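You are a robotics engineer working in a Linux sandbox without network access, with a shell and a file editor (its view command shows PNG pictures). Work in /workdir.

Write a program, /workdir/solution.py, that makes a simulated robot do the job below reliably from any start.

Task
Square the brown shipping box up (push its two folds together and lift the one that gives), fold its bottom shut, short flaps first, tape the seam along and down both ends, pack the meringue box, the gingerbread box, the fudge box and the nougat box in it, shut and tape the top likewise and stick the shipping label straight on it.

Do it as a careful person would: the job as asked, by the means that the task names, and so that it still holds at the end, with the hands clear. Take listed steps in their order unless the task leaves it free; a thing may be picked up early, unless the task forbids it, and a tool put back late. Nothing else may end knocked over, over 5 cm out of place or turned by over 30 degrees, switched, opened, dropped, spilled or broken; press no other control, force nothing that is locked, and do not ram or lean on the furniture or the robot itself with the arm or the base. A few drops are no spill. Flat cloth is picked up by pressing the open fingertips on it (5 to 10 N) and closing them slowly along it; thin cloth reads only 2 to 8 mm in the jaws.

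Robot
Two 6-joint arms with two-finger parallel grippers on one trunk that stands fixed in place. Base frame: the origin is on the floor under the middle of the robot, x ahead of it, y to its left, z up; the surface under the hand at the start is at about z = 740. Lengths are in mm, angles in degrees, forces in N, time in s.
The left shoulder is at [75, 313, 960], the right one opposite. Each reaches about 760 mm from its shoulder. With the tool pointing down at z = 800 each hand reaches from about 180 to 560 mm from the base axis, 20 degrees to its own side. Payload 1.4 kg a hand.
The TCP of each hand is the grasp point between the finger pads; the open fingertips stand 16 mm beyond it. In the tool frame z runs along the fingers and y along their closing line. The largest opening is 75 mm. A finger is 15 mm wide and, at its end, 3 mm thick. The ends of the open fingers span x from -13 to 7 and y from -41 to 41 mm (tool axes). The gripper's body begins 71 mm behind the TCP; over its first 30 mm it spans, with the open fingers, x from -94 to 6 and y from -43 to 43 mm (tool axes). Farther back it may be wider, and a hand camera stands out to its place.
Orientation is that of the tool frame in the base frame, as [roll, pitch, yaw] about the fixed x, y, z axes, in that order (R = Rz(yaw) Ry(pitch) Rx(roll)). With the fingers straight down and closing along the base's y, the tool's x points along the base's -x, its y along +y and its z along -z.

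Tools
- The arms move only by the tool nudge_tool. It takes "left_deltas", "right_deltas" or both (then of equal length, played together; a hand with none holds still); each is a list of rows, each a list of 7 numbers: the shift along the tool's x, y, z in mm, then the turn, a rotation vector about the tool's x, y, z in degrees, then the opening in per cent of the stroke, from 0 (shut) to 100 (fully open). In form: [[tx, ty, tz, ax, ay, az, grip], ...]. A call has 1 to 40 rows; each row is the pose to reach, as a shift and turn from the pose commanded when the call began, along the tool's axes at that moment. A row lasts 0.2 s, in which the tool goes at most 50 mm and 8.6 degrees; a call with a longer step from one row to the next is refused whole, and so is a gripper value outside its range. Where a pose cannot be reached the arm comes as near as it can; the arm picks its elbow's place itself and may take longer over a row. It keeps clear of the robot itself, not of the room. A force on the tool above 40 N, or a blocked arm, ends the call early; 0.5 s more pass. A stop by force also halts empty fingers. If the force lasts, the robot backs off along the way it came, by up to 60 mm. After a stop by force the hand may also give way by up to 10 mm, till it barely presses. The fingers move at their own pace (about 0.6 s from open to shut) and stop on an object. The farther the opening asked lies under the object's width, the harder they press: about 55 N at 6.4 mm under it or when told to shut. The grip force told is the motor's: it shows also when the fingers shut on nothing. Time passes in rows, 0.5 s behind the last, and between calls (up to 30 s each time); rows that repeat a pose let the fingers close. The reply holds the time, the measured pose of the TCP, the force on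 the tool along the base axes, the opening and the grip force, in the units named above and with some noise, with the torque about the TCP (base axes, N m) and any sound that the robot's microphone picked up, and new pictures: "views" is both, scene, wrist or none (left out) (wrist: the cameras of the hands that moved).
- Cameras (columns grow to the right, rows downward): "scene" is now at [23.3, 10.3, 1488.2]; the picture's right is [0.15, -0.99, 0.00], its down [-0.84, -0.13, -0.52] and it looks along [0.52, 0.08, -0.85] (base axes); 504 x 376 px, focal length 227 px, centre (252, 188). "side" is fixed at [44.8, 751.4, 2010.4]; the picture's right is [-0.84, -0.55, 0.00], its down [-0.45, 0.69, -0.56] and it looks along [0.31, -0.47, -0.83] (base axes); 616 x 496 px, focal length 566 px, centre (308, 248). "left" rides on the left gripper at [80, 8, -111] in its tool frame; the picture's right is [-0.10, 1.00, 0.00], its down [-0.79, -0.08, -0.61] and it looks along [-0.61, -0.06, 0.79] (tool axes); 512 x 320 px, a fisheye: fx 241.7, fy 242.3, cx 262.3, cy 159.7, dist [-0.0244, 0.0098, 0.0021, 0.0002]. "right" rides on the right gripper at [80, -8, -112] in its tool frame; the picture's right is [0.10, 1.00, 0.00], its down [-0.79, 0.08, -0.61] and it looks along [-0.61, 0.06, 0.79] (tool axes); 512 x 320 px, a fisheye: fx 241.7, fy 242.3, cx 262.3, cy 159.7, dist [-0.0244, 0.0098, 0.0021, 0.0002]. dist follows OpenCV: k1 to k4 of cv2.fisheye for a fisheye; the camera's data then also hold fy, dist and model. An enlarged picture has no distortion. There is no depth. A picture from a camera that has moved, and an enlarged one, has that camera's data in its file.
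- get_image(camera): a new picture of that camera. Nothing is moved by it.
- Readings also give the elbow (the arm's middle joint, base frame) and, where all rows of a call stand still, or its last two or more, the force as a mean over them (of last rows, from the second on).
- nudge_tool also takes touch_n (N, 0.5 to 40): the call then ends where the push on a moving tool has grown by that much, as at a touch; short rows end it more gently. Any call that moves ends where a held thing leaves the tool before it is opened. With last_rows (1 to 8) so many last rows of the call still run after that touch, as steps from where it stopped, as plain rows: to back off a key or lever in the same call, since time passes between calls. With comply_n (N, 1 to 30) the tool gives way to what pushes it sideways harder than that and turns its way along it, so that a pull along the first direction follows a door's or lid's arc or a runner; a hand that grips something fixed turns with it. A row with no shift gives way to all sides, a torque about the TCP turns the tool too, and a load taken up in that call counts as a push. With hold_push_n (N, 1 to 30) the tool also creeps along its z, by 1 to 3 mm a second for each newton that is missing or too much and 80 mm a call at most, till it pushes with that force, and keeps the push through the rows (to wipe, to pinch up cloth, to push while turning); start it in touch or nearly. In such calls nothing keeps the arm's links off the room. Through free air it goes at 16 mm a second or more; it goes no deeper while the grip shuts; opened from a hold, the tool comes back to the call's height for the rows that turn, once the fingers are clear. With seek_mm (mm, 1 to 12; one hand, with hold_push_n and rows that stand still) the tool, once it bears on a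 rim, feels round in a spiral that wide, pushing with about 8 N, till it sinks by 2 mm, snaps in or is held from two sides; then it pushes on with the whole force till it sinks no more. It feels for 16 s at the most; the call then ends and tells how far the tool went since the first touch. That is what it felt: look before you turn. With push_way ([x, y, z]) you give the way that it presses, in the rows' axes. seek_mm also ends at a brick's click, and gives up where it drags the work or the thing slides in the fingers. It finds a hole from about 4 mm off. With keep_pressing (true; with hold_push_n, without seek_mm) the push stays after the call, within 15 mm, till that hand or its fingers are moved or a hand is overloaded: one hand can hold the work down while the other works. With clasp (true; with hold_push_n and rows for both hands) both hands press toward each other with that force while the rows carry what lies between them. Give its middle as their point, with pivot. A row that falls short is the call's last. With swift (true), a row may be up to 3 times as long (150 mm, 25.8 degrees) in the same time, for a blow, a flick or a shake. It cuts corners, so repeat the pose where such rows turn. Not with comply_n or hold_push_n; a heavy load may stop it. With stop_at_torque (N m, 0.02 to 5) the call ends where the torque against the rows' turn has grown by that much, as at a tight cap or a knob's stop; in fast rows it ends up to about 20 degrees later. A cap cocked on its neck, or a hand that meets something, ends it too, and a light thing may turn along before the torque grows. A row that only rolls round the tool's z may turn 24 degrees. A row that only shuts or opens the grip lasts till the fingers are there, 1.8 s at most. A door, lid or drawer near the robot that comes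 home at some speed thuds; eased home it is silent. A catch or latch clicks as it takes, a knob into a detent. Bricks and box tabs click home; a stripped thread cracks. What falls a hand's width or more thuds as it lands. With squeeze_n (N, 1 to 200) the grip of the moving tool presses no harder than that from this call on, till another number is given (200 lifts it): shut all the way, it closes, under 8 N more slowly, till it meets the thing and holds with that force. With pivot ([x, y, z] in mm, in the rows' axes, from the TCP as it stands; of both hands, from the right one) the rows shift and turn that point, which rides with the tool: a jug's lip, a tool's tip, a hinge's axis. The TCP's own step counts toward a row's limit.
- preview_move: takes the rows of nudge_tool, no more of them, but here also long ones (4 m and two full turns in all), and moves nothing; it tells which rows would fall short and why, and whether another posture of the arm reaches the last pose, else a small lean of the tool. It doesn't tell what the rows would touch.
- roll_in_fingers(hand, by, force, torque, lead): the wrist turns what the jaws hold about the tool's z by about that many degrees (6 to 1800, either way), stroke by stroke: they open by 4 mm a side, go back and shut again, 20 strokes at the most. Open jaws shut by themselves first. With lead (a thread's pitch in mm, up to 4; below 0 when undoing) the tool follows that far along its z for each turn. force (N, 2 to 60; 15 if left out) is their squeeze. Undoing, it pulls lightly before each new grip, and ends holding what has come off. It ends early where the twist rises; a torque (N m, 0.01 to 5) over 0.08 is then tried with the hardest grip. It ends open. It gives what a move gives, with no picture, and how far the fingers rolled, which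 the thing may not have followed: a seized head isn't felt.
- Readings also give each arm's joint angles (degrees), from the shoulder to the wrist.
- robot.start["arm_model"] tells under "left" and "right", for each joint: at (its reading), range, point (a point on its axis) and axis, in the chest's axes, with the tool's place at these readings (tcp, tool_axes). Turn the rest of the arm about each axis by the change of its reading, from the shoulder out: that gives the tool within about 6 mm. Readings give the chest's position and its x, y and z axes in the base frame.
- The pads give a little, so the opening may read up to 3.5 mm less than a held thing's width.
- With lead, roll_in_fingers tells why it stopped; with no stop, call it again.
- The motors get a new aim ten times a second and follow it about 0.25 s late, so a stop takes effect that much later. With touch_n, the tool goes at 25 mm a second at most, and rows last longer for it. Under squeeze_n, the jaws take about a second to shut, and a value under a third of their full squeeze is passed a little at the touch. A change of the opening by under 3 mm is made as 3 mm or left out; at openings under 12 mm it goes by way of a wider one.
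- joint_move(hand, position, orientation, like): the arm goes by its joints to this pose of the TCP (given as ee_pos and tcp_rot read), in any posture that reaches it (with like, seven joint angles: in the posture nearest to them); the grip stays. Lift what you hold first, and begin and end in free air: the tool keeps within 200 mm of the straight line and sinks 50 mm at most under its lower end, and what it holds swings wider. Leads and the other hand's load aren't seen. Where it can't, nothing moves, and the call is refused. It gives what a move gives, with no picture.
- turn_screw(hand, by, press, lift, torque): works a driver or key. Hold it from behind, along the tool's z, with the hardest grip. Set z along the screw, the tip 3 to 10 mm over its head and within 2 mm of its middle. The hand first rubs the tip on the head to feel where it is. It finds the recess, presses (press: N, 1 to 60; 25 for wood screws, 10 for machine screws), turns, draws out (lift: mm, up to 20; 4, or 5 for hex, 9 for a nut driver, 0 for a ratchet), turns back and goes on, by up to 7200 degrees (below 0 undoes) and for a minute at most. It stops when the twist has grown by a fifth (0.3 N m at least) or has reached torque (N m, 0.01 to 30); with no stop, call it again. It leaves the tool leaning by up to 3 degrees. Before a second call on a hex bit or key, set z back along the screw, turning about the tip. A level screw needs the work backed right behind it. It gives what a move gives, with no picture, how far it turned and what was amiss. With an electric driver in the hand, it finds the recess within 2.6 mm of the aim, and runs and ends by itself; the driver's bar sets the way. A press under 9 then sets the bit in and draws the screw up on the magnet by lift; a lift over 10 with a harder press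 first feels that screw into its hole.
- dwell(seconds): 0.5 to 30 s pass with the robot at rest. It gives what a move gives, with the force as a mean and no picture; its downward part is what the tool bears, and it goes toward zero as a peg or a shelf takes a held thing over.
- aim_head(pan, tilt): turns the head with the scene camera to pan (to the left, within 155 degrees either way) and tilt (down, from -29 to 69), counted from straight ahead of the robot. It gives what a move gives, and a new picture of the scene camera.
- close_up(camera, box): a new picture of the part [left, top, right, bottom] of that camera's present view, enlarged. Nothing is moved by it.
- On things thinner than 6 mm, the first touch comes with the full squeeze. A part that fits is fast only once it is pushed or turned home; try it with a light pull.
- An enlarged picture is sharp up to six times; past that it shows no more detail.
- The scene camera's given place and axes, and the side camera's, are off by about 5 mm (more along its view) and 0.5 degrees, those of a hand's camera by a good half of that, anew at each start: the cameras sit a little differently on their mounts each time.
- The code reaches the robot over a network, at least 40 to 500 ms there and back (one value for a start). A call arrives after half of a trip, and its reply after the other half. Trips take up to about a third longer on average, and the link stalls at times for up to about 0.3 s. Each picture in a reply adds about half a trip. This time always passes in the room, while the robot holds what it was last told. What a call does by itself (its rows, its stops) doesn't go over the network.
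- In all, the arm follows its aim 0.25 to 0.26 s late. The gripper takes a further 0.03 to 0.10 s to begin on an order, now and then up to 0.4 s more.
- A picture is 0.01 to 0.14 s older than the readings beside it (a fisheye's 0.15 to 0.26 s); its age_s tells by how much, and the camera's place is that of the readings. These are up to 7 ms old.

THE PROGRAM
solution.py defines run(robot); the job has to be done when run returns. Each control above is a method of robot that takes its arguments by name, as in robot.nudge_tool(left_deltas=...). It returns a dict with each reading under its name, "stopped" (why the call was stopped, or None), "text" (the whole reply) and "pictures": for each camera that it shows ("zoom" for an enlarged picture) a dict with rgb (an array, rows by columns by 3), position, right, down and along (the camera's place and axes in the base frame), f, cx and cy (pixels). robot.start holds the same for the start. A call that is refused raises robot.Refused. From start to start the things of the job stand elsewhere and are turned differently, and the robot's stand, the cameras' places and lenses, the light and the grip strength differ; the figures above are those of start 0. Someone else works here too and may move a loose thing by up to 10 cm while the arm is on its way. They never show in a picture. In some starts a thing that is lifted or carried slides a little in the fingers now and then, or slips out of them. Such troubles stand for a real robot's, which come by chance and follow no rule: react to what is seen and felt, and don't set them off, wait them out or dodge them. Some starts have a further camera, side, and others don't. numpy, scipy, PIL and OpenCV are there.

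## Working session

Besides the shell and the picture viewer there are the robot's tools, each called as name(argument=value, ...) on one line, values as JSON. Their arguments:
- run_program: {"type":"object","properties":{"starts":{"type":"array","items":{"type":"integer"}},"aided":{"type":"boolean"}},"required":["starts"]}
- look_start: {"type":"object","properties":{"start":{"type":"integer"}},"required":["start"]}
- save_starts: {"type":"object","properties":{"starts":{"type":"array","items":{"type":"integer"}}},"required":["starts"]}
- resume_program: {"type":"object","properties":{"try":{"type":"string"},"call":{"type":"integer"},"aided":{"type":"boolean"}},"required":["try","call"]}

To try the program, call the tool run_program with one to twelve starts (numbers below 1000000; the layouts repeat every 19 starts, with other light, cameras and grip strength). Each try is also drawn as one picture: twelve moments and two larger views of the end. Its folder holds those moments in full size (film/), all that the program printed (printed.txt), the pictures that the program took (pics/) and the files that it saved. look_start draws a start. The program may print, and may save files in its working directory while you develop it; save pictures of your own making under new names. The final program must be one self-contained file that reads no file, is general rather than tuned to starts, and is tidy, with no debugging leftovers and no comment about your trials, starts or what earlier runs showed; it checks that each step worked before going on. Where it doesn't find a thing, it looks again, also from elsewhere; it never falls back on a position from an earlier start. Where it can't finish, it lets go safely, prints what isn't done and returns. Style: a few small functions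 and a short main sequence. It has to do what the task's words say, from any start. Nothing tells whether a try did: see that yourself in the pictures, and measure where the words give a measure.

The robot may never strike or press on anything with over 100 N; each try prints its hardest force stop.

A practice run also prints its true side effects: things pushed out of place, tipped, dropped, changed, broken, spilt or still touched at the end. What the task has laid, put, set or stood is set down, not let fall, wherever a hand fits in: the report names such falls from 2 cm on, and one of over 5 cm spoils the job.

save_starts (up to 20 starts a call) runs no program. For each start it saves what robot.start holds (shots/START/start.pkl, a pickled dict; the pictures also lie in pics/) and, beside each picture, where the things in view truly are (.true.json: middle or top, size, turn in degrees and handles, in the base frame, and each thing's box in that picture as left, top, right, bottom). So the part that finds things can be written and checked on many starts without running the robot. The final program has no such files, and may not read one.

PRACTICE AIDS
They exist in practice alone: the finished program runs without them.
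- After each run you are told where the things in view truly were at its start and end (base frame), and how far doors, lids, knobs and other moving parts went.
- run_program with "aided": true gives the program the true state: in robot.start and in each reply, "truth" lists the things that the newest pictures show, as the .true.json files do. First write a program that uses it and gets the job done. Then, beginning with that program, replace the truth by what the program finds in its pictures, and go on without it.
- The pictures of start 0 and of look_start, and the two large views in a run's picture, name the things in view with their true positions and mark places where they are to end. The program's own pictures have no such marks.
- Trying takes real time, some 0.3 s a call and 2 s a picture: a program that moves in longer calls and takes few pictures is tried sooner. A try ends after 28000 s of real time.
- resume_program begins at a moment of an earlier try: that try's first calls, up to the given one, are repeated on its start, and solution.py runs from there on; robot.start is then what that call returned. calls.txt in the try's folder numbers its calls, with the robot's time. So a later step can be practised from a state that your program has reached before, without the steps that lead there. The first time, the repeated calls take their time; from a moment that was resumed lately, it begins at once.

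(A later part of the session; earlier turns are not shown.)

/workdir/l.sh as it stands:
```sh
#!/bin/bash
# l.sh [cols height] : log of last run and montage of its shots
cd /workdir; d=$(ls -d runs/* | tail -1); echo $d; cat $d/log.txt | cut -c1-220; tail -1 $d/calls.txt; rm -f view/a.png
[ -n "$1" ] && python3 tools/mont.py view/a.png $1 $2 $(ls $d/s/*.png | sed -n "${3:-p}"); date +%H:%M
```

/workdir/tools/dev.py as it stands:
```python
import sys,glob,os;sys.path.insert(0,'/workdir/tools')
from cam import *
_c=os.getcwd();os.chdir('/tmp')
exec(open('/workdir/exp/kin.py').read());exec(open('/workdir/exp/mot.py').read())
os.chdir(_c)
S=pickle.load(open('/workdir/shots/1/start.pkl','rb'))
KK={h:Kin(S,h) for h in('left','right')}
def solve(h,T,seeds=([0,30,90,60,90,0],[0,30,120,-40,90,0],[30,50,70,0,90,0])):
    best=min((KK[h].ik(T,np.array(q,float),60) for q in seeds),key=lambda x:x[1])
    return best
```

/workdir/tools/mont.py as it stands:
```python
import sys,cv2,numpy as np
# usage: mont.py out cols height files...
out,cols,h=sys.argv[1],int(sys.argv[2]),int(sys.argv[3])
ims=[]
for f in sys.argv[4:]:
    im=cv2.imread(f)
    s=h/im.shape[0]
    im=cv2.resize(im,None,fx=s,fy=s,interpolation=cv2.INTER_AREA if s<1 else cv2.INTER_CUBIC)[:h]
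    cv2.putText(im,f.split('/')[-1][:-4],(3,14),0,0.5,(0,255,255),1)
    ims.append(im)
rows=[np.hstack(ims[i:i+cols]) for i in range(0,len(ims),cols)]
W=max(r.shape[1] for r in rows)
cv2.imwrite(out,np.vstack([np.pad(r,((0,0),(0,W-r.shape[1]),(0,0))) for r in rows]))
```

```bash
cd /workdir && ./l.sh 6 200
```

```text
runs/041_start1
hop 30.0 [-71.1  29.9   2.7]
lifted | bbf=-7 bw=155 lbf=-6 lw=25 rw=25 | in [425.0, 167.0, 852.0] -89.0 | tips [388.8 133.2 828.2] [ 244.4 -496.4 1002.2]
z110 0.3 0.1 | bbf=-7 bw=154 lbf=-6 lw=26 rw=26 | in [426.0, 167.0, 852.0] -89.0 | tips [389.2 133.1 829.2] [ 244.4 -496.3 1002.6]
z120 0.6 0.1 | bbf=-8 bw=152 lbf=-7 lw=28 rw=28 | in [426.0, 166.0, 854.0] -89.0 | tips [388.5 134.  836.7] [ 244.2 -496.6 1002.6]
z130 1.1 0.1 | bbf=-9 bw=149 lbf=-8 lw=31 rw=31 | in [427.0, 164.0, 857.0] -89.0 | tips [389.  133.9 846.5] [ 243.9 -496.3 1002.2]
z140 1.1 0.1 | bbf=-10 bw=148 lbf=-9 lw=32 rw=32 | in [428.0, 163.0, 863.0] -89.0 | tips [390.1 134.1 855.9] [ 243.9 -496.3 1002.2]
z150 1.7 0.1 | bbf=-10 bw=144 lbf=-10 lw=36 rw=36 | in [429.0, 159.0, 861.0] -88.0 | tips [390.1 134.1 866.3] [ 243.9 -496.3 1002.2]
z160 0.0 39.8 | bw=172 lw=8 rw=8 | in [439.0, 188.0, 823.0] -90.0 | tips [391.9 134.1 879.5] [ 243.5 -495.9 1002.6]
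after |  | in [439.0, 188.0, 823.0] -90.0 | tips [254.4 474.5 996. ] [ 243.5 -495.9 1002.6]
flat [475.1 103.8 740. ] 0.39897382
down | bw=174 lw=6 rw=6 | in [439.0, 186.0, 826.0] -90.0 | tips [455.8 302.9 741.6] [445.2 -61.3 749.6]
squeeze | bw=173 lw=7 rw=7 | in [439.0, 184.0, 824.0] -89.0 | tips [453.  289.3 742.5] [445.4 -48.9 754.9]
th12 | bw=168 lw=12 rw=12 | in [438.0, 181.0, 824.0] -90.0 | tips [452.  286.8 742.6] [443.8 -50.  768.4]
th25 | bw=156 lw=24 rw=24 | in [437.0, 172.0, 824.0] -90.0 | tips [451.8 277.5 742.2] [443.8 -50.  801.5]
th40 | bw=148 lw=32 rw=32 | in [437.0, 158.0, 828.0] -90.0 | tips [453.  261.6 740.9] [441.9 -52.3 835. ]
th55 | bw=136 lw=44 rw=44 | in [437.0, 135.0, 828.0] -91.0 | tips [453.  237.6 740.4] [441.2 -54.1 862.2]
th70 | bw=114 lw=66 rw=66 | in [438.0, 88.0, 823.0] -90.0 | tips [451.8 195.8 739.2] [444.2 -52.6 883.3]
th85 | bw=107 lw=73 rw=73 | in [442.0, 75.0, 832.0] -90.0 | tips [456.5 173.1 739.3] [447.1 -43.7 907.2]
top | bw=98 fbf=1 lw=82 rw=82 | in [441.0, 73.0, 831.0] -90.0 | tips [456.7 171.3 739.6] [445.6 -21.5 909.2]
leftoff | bw=152 lw=28 rw=28 | in [439.0, 145.0, 823.0] -91.0 | tips [457.9 219.7 939.3] [442.8 -25.3 892.5]
UNREACH right 9 [35.  63.3 20.8 86.  96.7 31.2]
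UNREACH right 25 [36.1 61.9 23.9 86.  97.5 32.2]
UNREACH right 17 [37.1 61.4 25.8 84.7 98.2 33. ]
th105 | bw=152 fbf=1 lw=28 rw=28 | in [439.0, 145.0, 823.0] -91.0 | tips [452.  219.3 940.4] [434.3   5.  874.8]
UNREACH right 20 [38.  63.5 22.4 85.9 98.4 33.9]
UNREACH right 14 [38.8 57.8 35.6 77.9 98.5 34.7]
UNREACH right 14 [39.6 58.5 35.6 75.6 98.7 35.5]
UNREACH right 13 [40.4 59.2 35.6 74.5 98.8 36.3]
th120 | bw=152 fbf=1 lw=28 rw=28 | in [439.0, 145.0, 823.0] -91.0 | tips [452.1 220.  940.4] [425.4  33.7 854.9]
UNREACH right 12 [41.8 73.1 10.6 86.  99.1 37.6]
UNREACH right 17 [42.4 73.9 10.6 86.  99.2 38.3]
UNREACH right 24 [43.  74.7 10.6 86.  99.2 38.9]
th135 | bw=152 fbf=1 lw=28 rw=28 | in [439.0, 145.0, 823.0] -91.0 | tips [452.6 220.  941.4] [414.   54.8 831.8]
UNREACH right 6 [43.4 77.2  7.3 86.  99.3 39.3]
UNREACH right 15 [43.9 78.1  7.3 86.  99.4 39.7]
UNREACH right 21 [44.3 79.   7.3 86.  99.4 40.2]
UNREACH right 28 [44.7 79.8  7.3 85.6 99.5 40.6]
UNREACH right 34 [45.1 80.6  7.3 85.1 99.5 40.9]
th152 | bw=159 fbf=1 lw=21 rw=21 | in [441.0, 150.0, 823.0] -92.0 | tips [452.6 220.  941.4] [411.2  77.6 806.1]
held | bw=159 fbf=1 lw=21 rw=21 | in [441.0, 150.0, 823.0] -92.0 | tips [453.7 220.5 944.1] [411.5  79.4 805.7]
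UNREACH right 5 [44.6 79.   8.8 85.2 99.5 40.5]
UNREACH right 13 [44.2 78.1  8.8 86.  99.4 40.1]
UNREACH right 16 [43.8 77.3  8.8 86.  99.3 39.7]
UNREACH right 19 [43.4 76.4  8.8 86.  99.3 39.3]
UNREACH right 22 [43.  75.6  8.8 86.  99.2 38.9]
UNREACH right 19 [42.4 74.8  8.8 86.  99.1 38.3]
UNREACH right 15 [41.7 74.   8.8 86.  99.  37.6]
UNREACH right 12 [41.1 73.2  8.8 86.  98.9 37. ]
UNREACH right 12 [40.4 72.4  8.8 86.  98.8 36.3]
UNREACH right 12 [39.6 71.8  8.8 86.  98.7 35.5]
UNREACH right 11 [38.8 71.2  8.8 86.  98.5 34.7]
UNREACH right 9 [38.  70.6  8.8 86.  98.4 33.9]
UNREACH right 7 [37.1 71.5  5.9 86.  98.3 33.1]
UNREACH right 4 [35.7 66.8  9.4 86.  97.9 31.7]
UNREACH right 8 [35.3 64.6 12.1 86.  97.8 31.2]
UNREACH right 6 [34.8 67.7  4.  86.  97.7 30.8]
UNREACH right 12 [34.3 66.7  4.  86.  97.7 30.3]
UNREACH right 19 [33.8 65.7  4.  86.  97.7 29.8]
free | bw=160 lw=20 rw=20 | in [441.0, 150.0, 823.0] -92.0 | tips [454.1 220.6 944.5] [493.4   0.1 962.4]
146 283.7 s dwell
08:54[ WARN:0@0.021] global loadsave.cpp:275 findDecoder imread_('runs/041_start1/s/02_z110'): can't open/read file: check file path/integrity
Traceback (most recent call last):
  File "/workdir/tools/mont.py", line 7, in <module>
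    s=h/im.shape[0]
        ^^^^^^^^
AttributeError: 'NoneType' object has no attribute 'shape'
```

```bash
cd /workdir; ls; wc -l src/*.py exp/dev.py
```

```text
__pycache__
exp
l.sh
mk.sh
pics
runs
shots
solution.py
src
start0
tools
view
   87 src/a_geom.py
  100 src/b_vision.py
  293 src/c_robot.py
   31 src/d_box.py
   93 src/e_square.py
   51 exp/dev.py
  655 total
```

```bash
cd /workdir; cat src/a_geom.py src/b_vision.py src/c_robot.py
```

```text
"""Square up, tape, pack, close and label a shipping box with two soft arms."""
import cv2
import numpy as np
from scipy.optimize import least_squares
from scipy.spatial.transform import Rotation

TABLE = 740.0
HANDS = ("left", "right")
X, Y, Z = np.eye(3)


# ---------------------------------------------------------------- geometry

def unit(v):
    return np.asarray(v, float) / np.linalg.norm(v, axis=-1, keepdims=True)


def frame(origin=(0, 0, 0), axes=np.eye(3)):
    T = np.eye(4)
    T[:3, :3], T[:3, 3] = axes, origin
    return T


def shift(x=0.0, y=0.0, z=0.0):
    return frame((x, y, z))


def turn(axis, degrees, about=(0, 0, 0)):
    R = cv2.Rodrigues(np.radians(np.asarray(axis, float) * degrees))[0]
    return frame(about - R @ about, R)


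def aim(origin, z, x):
    """The frame with this z axis and its x axis as near to x as can be."""
    z = unit(z)
    x = unit(x - z * (z @ x))
    return frame(origin, np.c_[x, np.cross(z, x), z])


def at(T, points):
    return np.asarray(points, float) @ T[:3, :3].T + T[:3, 3]


def inv(T):
    return np.linalg.inv(T)


def rotvec(R):
    return Rotation.from_matrix(R[:3, :3]).as_rotvec(degrees=True)


def apart(A, B):
    """Distance and angle between two frames."""
    return np.linalg.norm(A[:3, 3] - B[:3, 3]), np.linalg.norm(rotvec(inv(A) @ B))


def between(A, B, t):
    T = A @ turn(rotvec(inv(A) @ B), t)
    T[:3, 3] = A[:3, 3] + (B[:3, 3] - A[:3, 3]) * t
    return T


def heading(v):
    return np.degrees(np.arctan2(v[1], v[0]))


def level(degrees):
    return turn(Z, degrees)[:3, 0]


def wrap(degrees, period=360):
    return (degrees + period / 2) % period - period / 2


def sin(degrees):
    return np.sin(np.radians(degrees))


def cos(degrees):
    return np.cos(np.radians(degrees))


def block(T, low, high):
    """A cuboid as (frame at its middle, half sizes), from its corners in the frame T."""
    low, high = np.array(low, float), np.array(high, float)
    return T @ frame((low + high) / 2), np.abs(high - low) / 2


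# ---------------------------------------------------------------- pictures

def project(picture, points):
    d = (points - picture["position"]) @ np.array([picture[k] for k in ("right", "down", "along")]).T
    return picture["f"] * d[..., :2] / d[..., 2:] + (picture["cx"], picture["cy"])


def unproject(picture, pixels, height):
    """The points at this height that lie behind these pixels."""
    d = (np.asarray(pixels, float) - (picture["cx"], picture["cy"])) / picture["f"]
    ray = d @ np.array([picture["right"], picture["down"]]) + picture["along"]
    return picture["position"] + ray * (height - picture["position"][2]) / ray[..., 2:]


def scale(picture, point):
    """Pixels to the millimetre at a point."""
    return picture["f"] / ((point - picture["position"]) @ picture["along"])


def hidden(picture, points, blocks):
    """Which points lie behind one of the blocks."""
    covered = np.zeros(len(points), bool)
    for T, half in blocks:
        start = at(inv(T), points)
        way = unit(at(inv(T), picture["position"]) - start) + 1e-9
        ends = np.array([(-half - start) / way, (half - start) / way])
        covered |= ends.max(0).min(1) > np.maximum(ends.min(0).max(1), 0) + 0.3
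    return covered


def block_edges(blocks, shortest=10):
    lines = []
    for T, half in blocks:
        for i in np.flatnonzero(2 * half > shortest):
            for signs in ((1, 1), (1, -1), (-1, 1), (-1, -1)):
                lines.append(at(T, [np.insert(signs, i, end) * half for end in (-1, 1)]))
    return lines


def dotted(lines, spacing=9):
    """Points along lines, and the lines' directions there."""
    points, ways = [], []
    for a, b in lines:
        n = max(1, int(np.linalg.norm(b - a) / spacing))
        points += [a + (b - a) * (i + 0.5) / n for i in range(n)]
        ways += [unit(b - a)] * n
    return np.array(points), np.array(ways)


class Edges:
    """How strongly a picture shows an edge, for each pixel and each of 12 directions."""

    def __init__(self, picture):
        self.picture, self.widened = picture, {}
        light = np.log(cv2.GaussianBlur(picture["rgb"].astype(np.float32), (0, 0), 0.8) + 12)
        warmth = 2.5 * cv2.GaussianBlur(light[..., 0] - light[..., 2], (0, 0), 0.8)
        down, right = np.gradient(np.dstack([light.mean(2), warmth]), axis=(0, 1))
        self.maps = []
        for angle in np.arange(12) * 15:
            across, along = down * cos(angle) - right * sin(angle), down * sin(angle) + right * cos(angle)
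            step = np.maximum(np.abs(across) - np.abs(along), 0).max(2) ** 2
            self.maps.append((step / (step + 0.04 ** 2)).astype(np.float32))

    def read(self, points, ways, slack):
        """Edge strength at points with these directions, if each may be off by slack pixels."""
        if slack not in self.widened:
            square = np.ones((2 * slack + 1,) * 2)
            self.widened[slack] = np.pad([cv2.GaussianBlur(cv2.dilate(m, square), (0, 0), 0.5 + slack / 2)
                                          for m in self.maps], ((0, 0), (1, 1), (1, 1)))
        maps, pixels = self.widened[slack], project(self.picture, points)
        d = project(self.picture, points + ways) - pixels
        direction = np.rint(np.arctan2(d[..., 1], d[..., 0]) * 12 / np.pi).astype(int) % 12
        u, v = (np.clip(pixels[..., i] + 1.5, 0, maps.shape[2 - i] - 1).astype(int) for i in (0, 1))
        return maps[direction, v, u]


def locate(edges, lines, guess, spread, blocks=(), others=()):
    """The pose near guess at which a model's lines lie best on a picture's edges, and how well (0 to 1).

    spread bounds the shifts along and turns about the model's axes; blocks are the model's own solids
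    and others those of the room that may hide it.
    """
    points, ways = dotted(lines)
    seen = ~hidden(edges.picture, at(guess, points), [(guess @ T, half) for T, half in blocks] + list(others))
    if seen.sum() < 10:
        return guess, 0.0
    points, ways = points[seen], ways[seen]
    lever = np.r_[1, 1, 1, np.full(3, np.radians(np.linalg.norm(points, axis=1).mean()))]
    random, best, reach = np.random.default_rng(0), np.zeros((1, 6)), np.array(spread, float)
    for step, count in ((5, 16000), (3, 3000), (1.5, 1500), (0.7, 800), (0.3, 600)):
        tries = best[random.integers(len(best), size=count)] + random.uniform(-1, 1, (count, 6)) * reach
        R = guess[:3, :3] @ Rotation.from_rotvec(tries[:, 3:], degrees=True).as_matrix()
        some = slice(None, None, 1 + len(points) * count // 2000000)
        fit = edges.read(points[some] @ R.transpose(0, 2, 1) + at(guess, tries[:, None, :3]),
                         ways[some] @ R.transpose(0, 2, 1), int(step * scale(edges.picture, guess[:3, 3]))).mean(1)
        best, reach = tries[np.argsort(-fit)[:count // 100]], np.minimum(reach, 1.5 * step / lever)
    found = best.mean(0)
    return guess @ frame(found[:3]) @ turn(found[3:], 1), fit.max()


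# ---------------------------------------------------------------- the arms

JOINTS = [0, 1, 3, 4, 5, 6]                           # the readings that belong to real joints
STIFFNESS = np.radians([80, 80, 80, 12, 12, 12]) * 1000  # N mm per degree
FRICTION = np.array([0.3, 0.9, 0.9, 0.9, 0.9, 0.7])   # degrees by which a joint trails its command
PARKED = np.array([-42.0, 0, 95, 75, 90, 0])
SHOWN = np.array([[26, 54, 48, 79, 90, 35], [-17, 40, 66, 75, 38, -102], [-27, 36, 70, 67, 42, 16],
                  [-39, 6, 125, 54, 45, 1], [1, 1, 103, 76, 90, 44], [8, -23, 131, 43, 36, -66],
                  [6, -43, 159, 13, 36, -87], [44, -10, 153, -38, 56, -68], [24, 21, 115, -27, 39, -56],
                  [20, 30, 90, 35, 50, -30]], float)   # postures in which the head sees both fingertips
TIP = 16.0                                            # a hand's frame lies this far beyond the TCP


class GiveUp(Exception):
    """A step can't be done."""


def hand(tip, toward=0, pitch=90, roll=0, lean=0):
    """A hand frame whose fingers point along this heading and so far down, leaning to the right.

    Unrolled, the camera is below the hand; a roll of 90 takes it to the left.
    """
    return frame(tip) @ turn(Z, toward) @ turn(X, lean) @ turn(Y, 90 + pitch) @ turn(Z, roll)


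def hand_blocks(T, opening=75):
    """The room that a hand takes up."""
    side = opening / 2
    return [block(T, low, high) for low, high in (
        ((-30, -side - 8, -35), (6, side + 8, 0)), ((-65, -side - 18, -60), (6, side + 18, -35)),
        ((-100, -side - 42, -125), (8, side + 42, -60)), ((-80, -36, -250), (0, 36, -125)),
        ((0, -25, -160), (112, 25, -105)))]


class Arm:
    """One arm: its geometry, how far it truly is from its readings, and what it was last told."""

    def __init__(self, start, side):
        model, chest = start["arm_model"][side], np.array(start["chest position"])
        self.zero, self.limits = np.array(model["at"])[JOINTS], np.array(model["range"])[JOINTS].T
        self.pivots, self.axes = np.array(model["point"])[JOINTS] + chest, unit(np.array(model["axis"])[JOINTS])
        self.tool = aim(model["tcp"] + chest, *np.array(model["tool_axes"])[[2, 0]])
        self.error = np.zeros(9)                      # joint offsets and a shift of the shoulder
        self.read = self.goal = self.told = np.array(start[side + "_joint angles"])[JOINTS]
        self.lead, self.bias = np.zeros(6), np.zeros(6)
        self.push, self.grip = np.zeros(3), 100.0

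    def chain(self, q):
        """The TCP's frame, the joints' places and their axes, as the robot reckons them."""
        T, pivots, axes = np.eye(4), [], []
        for pivot, axis, angle in zip(self.pivots, self.axes, q - self.zero):
            pivots.append(at(T, pivot))
            axes.append(T[:3, :3] @ axis)
            T = T @ turn(axis, angle, pivot)
        return T @ self.tool, np.array(pivots), np.array(axes)

    def pose(self, q):
        """Where the hand truly is at these readings."""
        return frame(self.error[6:]) @ self.chain(q + self.error[:6])[0] @ shift(z=TIP)

    def jacobian(self, q):
        T, pivots, axes = self.chain(q + self.error[:6])
        return np.vstack([np.radians(np.cross(axes, at(T, TIP * Z) - pivots)).T, axes.T])

    def solve(self, T, q):
        """The readings near q that put the hand at T, and by how much they miss it."""
        weight = np.array([1, 1, 1, 3, 3, 3])
        for _ in range(40):
            now = self.pose(q)
            miss = np.r_[T[:3, 3] - now[:3, 3], rotvec(T @ inv(now))] * weight
            if np.abs(miss).max() < 0.03:
                break
            J = self.jacobian(q) * weight[:, None]
            step = np.linalg.solve(J.T @ J + 0.01 * np.eye(6), J.T @ miss)
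            q = np.clip(q + step * min(1, 25 / np.abs(step).max()), self.limits[0] + 2, self.limits[1] - 2)
        return q, np.abs(miss).max()

    def give(self, q):
        """How far the soft joints must be told beyond q for the tip to push as wanted."""
        return np.degrees(self.jacobian(q)[:3].T @ self.push) / STIFFNESS

    def command(self, q):
        """The command that brings the arm to q, ahead of it by the joints' friction."""
        self.lead, self.goal = np.clip(self.lead + 6 * (q - self.goal), -FRICTION, FRICTION), q
        return np.clip(q + self.lead + self.bias + self.give(q), *self.limits)

    def blocks(self):
        pivots = self.chain(self.read + self.error[:6])[1] + self.error[6:]
        links = [block(aim(a, b - a, X + Y), (-42, -42, -35), (42, 42, np.linalg.norm(b - a) + 35))
                 for a, b in zip(pivots[1:5], pivots[2:])]
        return links + hand_blocks(self.pose(self.read), 0.75 * self.grip)


class Rig:
    """The robot, moved by true poses of its fingertips."""

    def __init__(self, robot):
        self.robot, self.last = robot, robot.start
        self.arms = {side: Arm(robot.start, side) for side in HANDS}
        self.camera, self.camera_error = robot.start["pictures"]["scene"], np.eye(4)

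    def note(self, reply):
        self.last = reply
        for side, arm in self.arms.items():
            arm.read = np.array(reply[side + "_joint angles"])[JOINTS]
        return reply

    def pose(self, side):
        return self.arms[side].pose(self.arms[side].read)

    def goal(self, side):
        return self.arms[side].pose(self.arms[side].goal)

    def opening(self, side):
        return self.last[side + "_opening"]

    def anchor(self, side):
        """Tell the arm to stay where it is, so that its command is known."""
        arm = self.arms[side]
        q = arm.read
        T = arm.chain(q)[0]
        angles = Rotation.from_matrix(T[:3, :3]).as_euler("xyz", degrees=True)
        self.note(self.robot.joint_move(hand=side, position=T[:3, 3].tolist(), orientation=angles.tolist()))
        arm.told = arm.goal = q
        arm.lead, arm.bias, arm.push = np.zeros(6), np.zeros(6), np.zeros(3)

    def play(self, commands, **options):
        """Send equally long lists of joint commands as rows, split where a step is too long."""
        rows = {side: [] for side in commands}
        for step in zip(*commands.values()):
            ends = {side: ((rows[side] or [self.arms[side].told])[-1], q) for side, q in zip(commands, step)}
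            size = max(np.max(np.array(apart(*map(self.arms[side].pose, pair))) / (46, 7.8))
                       for side, pair in ends.items())
            for side, (a, b) in ends.items():
                rows[side] += list(np.linspace(a, b, int(size) + 2)[1:])
        for first in range(0, len(rows[side]), 40):
            deltas = {}
            for side in rows:
                arm, part = self.arms[side], rows[side][first:first + 40]
                base = inv(arm.chain(arm.told)[0])
                deltas[side + "_deltas"] = [[*D[:3, 3].tolist(), *rotvec(D).tolist(), arm.grip]
                                            for D in (base @ arm.chain(q)[0] for q in part)]
                arm.told = part[-1]
            reply = self.note(self.robot.nudge_tool(**deltas, **options))
            if reply["stopped"] or "short" in reply["text"]:
                log("STOP", reply["stopped"], [line for line in reply["text"].splitlines() if "short" in line])
                for side in rows:
                    self.anchor(side)
                return False
        return True

    def move(self, paths, speed=150, push=None):
        """Take the hands through their lists of poses, straight from one to the next, at speed mm/s.

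        push gives for a hand the force that its tip is to exert by the end of the first leg.
        """
        paths = {side: [self.goal(side), *np.reshape(path, (-1, 4, 4))] for side, path in paths.items()}
        commands = {side: [] for side in paths}
        for leg in zip(*(zip(path, path[1:]) for path in paths.values())):
            size = max(max(far, 5 * angle) for far, angle in (apart(*ends) for ends in leg))
            count = max(int(size / (0.2 * speed)) + 1, 4 if push else 1)
            for side, ends in zip(paths, leg):
                arm = self.arms[side]
                pushes = np.linspace(arm.push, (push or {}).get(side, arm.push), count + 1)
                for i in range(1, count + 1):
                    q, miss = arm.solve(between(*ends, i / count), arm.goal)
                    if miss > 2:
                        log("UNREACH", side, round(miss), q)
                    arm.push = pushes[i]
                    commands[side].append(arm.command(q))
            push = None
        return self.play(commands)

    def swing(self, postures):
        """Take the arms to these joint angles, each joint at an even pace."""
        count = int(max(np.abs(q - self.arms[side].goal).max() for side, q in postures.items()) / 6) + 1
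        return self.play({side: [self.arms[side].command(step)
                                 for step in np.linspace(self.arms[side].goal, q, count + 1)[1:]]
                          for side, q in postures.items()})

    def settle(self, *sides):
        """In free air, correct the commands till the hands stand where they should."""
        for _ in range(4):
            commands = {}
            for side in sides:
                arm = self.arms[side]
                miss = arm.goal - arm.read
                if apart(self.pose(side), self.goal(side))[0] > 1.5 or np.abs(miss).max() > 0.7:
                    off = np.abs(miss) > 0.15
                    lead = np.where(off, FRICTION * np.sign(miss), arm.lead)
                    q = arm.told + off * (miss + 0.8 * (lead - arm.lead) * (lead * arm.lead <= 0))
                    arm.lead, arm.bias = lead, q - arm.goal - lead - arm.give(arm.goal)
                    commands[side] = [np.clip(q, *arm.limits)] * 2
            if not commands:
                return
            self.play(commands)

    def grip(self, openings, squeeze=200):
        """Open or shut the fingers to so many millimetres."""
        for side, opening in openings.items():
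            self.arms[side].grip = float(np.clip(opening / 0.75, 0, 100))
        self.play({side: [self.arms[side].told] * 4 for side in openings}, squeeze_n=squeeze)

    def rest(self, seconds=0.6):
        self.note(self.robot.dwell(seconds=seconds))

    def corrected(self, picture):
        axes = {k: self.camera_error[:3, :3] @ picture[k] for k in ("right", "down", "along")}
        return {**picture, **axes, "position": at(self.camera_error, picture["position"])}

    def look(self, point, radius):
        """A close-up from the head of what lies within radius of a point."""
        view, point = self.corrected(self.camera), np.array(point, float)
        size = np.array(view["rgb"].shape[1::-1])
        half = np.minimum(size / size[1] * radius * scale(view, point), size / 2).astype(int)
        middle = np.clip(project(view, point), half, size - half).astype(int)
        reply = self.robot.close_up(camera="scene", box=np.r_[middle - half, middle + half].tolist())
        return self.corrected(reply["pictures"]["zoom"])

    def blocks(self):
        return [b for arm in self.arms.values() for b in arm.blocks()]


# ---------------------------------------------------------------- calibration

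def finger_corners(side, opening):
    """The corners of the last 36 mm of a finger in the hand's frame: four at its tip, then four behind."""
    section = np.array([[5, 0, 0], [-6, 0, 0], [5, 2.5, 0], [-6, 2, 0],
                        [5.5, 0, -36], [-37, 0, -36], [5.5, 9.5, -36], [-37, 9, -36]])
    return (section + (0, opening / 2, 0)) * (1, side, 1)


def finger_match(picture, corners, reach):
    """How well a dark finger with these corners fits, for every shift of up to reach pixels."""
    pixels = project(picture, corners)
    low = np.floor(pixels.min(0)).astype(int) - 8
    size = np.ceil(pixels.max(0)).astype(int) + 8 - low
    shape, root = np.zeros(size[::-1] * 3, np.uint8), np.ones(size[::-1], np.uint8)
    cv2.fillConvexPoly(shape, cv2.convexHull((((pixels - low) * 3 + 1) * 16).astype(np.int32)), 255, shift=4)
    cv2.fillConvexPoly(root, cv2.convexHull((pixels[4:] - low).astype(np.int32)), 0)
    shape = cv2.GaussianBlur(cv2.resize(shape, tuple(size), interpolation=cv2.INTER_AREA) / 255, (0, 0), 1)
    weight = np.clip(cv2.distanceTransform(root, cv2.DIST_L2, 3) / 8 - 0.5, 0, 1)
    outline = (-np.dstack(np.gradient(shape)) * weight[..., None]).astype(np.float32)
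    slope = np.dstack(np.gradient(cv2.GaussianBlur(np.log(picture["rgb"].max(2) + np.float32(10)), (0, 0), 0.8)))
    slope /= np.linalg.norm(slope, axis=2, keepdims=True) + 0.1
    window = cv2.warpAffine(slope, np.c_[np.eye(2), reach - low], tuple(size + 2 * reach))
    return cv2.matchTemplate(window, outline, cv2.TM_CCORR) / np.linalg.norm(outline, axis=2).sum()


def find_fingertips(picture, T, opening, reach, slack):
    """The pixels of both fingertips, sought within reach mm of the pose T; None if they don't show."""
    reach, slack = (int(mm * scale(picture, T[:3, 3])) for mm in (reach, slack))
    fingers = [at(T, finger_corners(side, opening)) for side in (-1, 1)]
    fits = [finger_match(picture, corners, reach + slack) for corners in fingers]
    both = sum(cv2.dilate(fit, np.ones((2 * slack + 1,) * 2)) for fit in fits)[slack:-slack, slack:-slack]
    u, v = cv2.minMaxLoc(cv2.GaussianBlur(both, (0, 0), 2))[3]
    peaks = [cv2.minMaxLoc(fit[v:v + 2 * slack + 1, u:u + 2 * slack + 1]) for fit in fits]
    if min(peak[1] for peak in peaks) < 0.33:
        return None
    return np.array([project(picture, corners[:4].mean(0)) + peak[3] + (u, v) - reach - slack
                     for corners, peak in zip(fingers, peaks)])


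def fit_arm(arm, views):
    """Find an arm's errors from (readings, opening, picture) views of its fingertips; True if they agree."""
    def misses(error):
        arm.error, found = error, []
        for q, opening, picture, pixels in seen:
            tips = at(arm.pose(q), [finger_corners(side, opening)[:4].mean(0) for side in (-1, 1)])
            miss = (project(picture, tips) - pixels) / scale(picture, tips[0])
            found += [miss.mean(0), (miss[0] - miss[1]) / 0.6]
        return np.concatenate(found + [error / (1, 1.5, 1.5, 4, 3, 3, 20, 10, 8)])

    for reach, slack in ((38, 5), (12, 3), (4, 2)):
        seen = [(q, opening, picture, find_fingertips(picture, arm.pose(q), opening, reach, slack))
                for q, opening, picture in views]
        seen = [view for view in seen if view[3] is not None]
        fit = least_squares(misses, arm.error, loss="soft_l1")
        arm.error = fit.x
    log("cal", len(seen), fit.fun[:-9].std(), fit.x)
    return len(seen) >= 6 and np.median(np.abs(fit.fun)) < 1.5


def show_fingers(rig, side):
    views = []
    for q in SHOWN:
        rig.swing({side: q})
        rig.rest()
        views.append((rig.arms[side].read, rig.opening(side), rig.look(rig.pose(side)[:3, 3], 80)))
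    rig.swing({side: PARKED})
    return views
```

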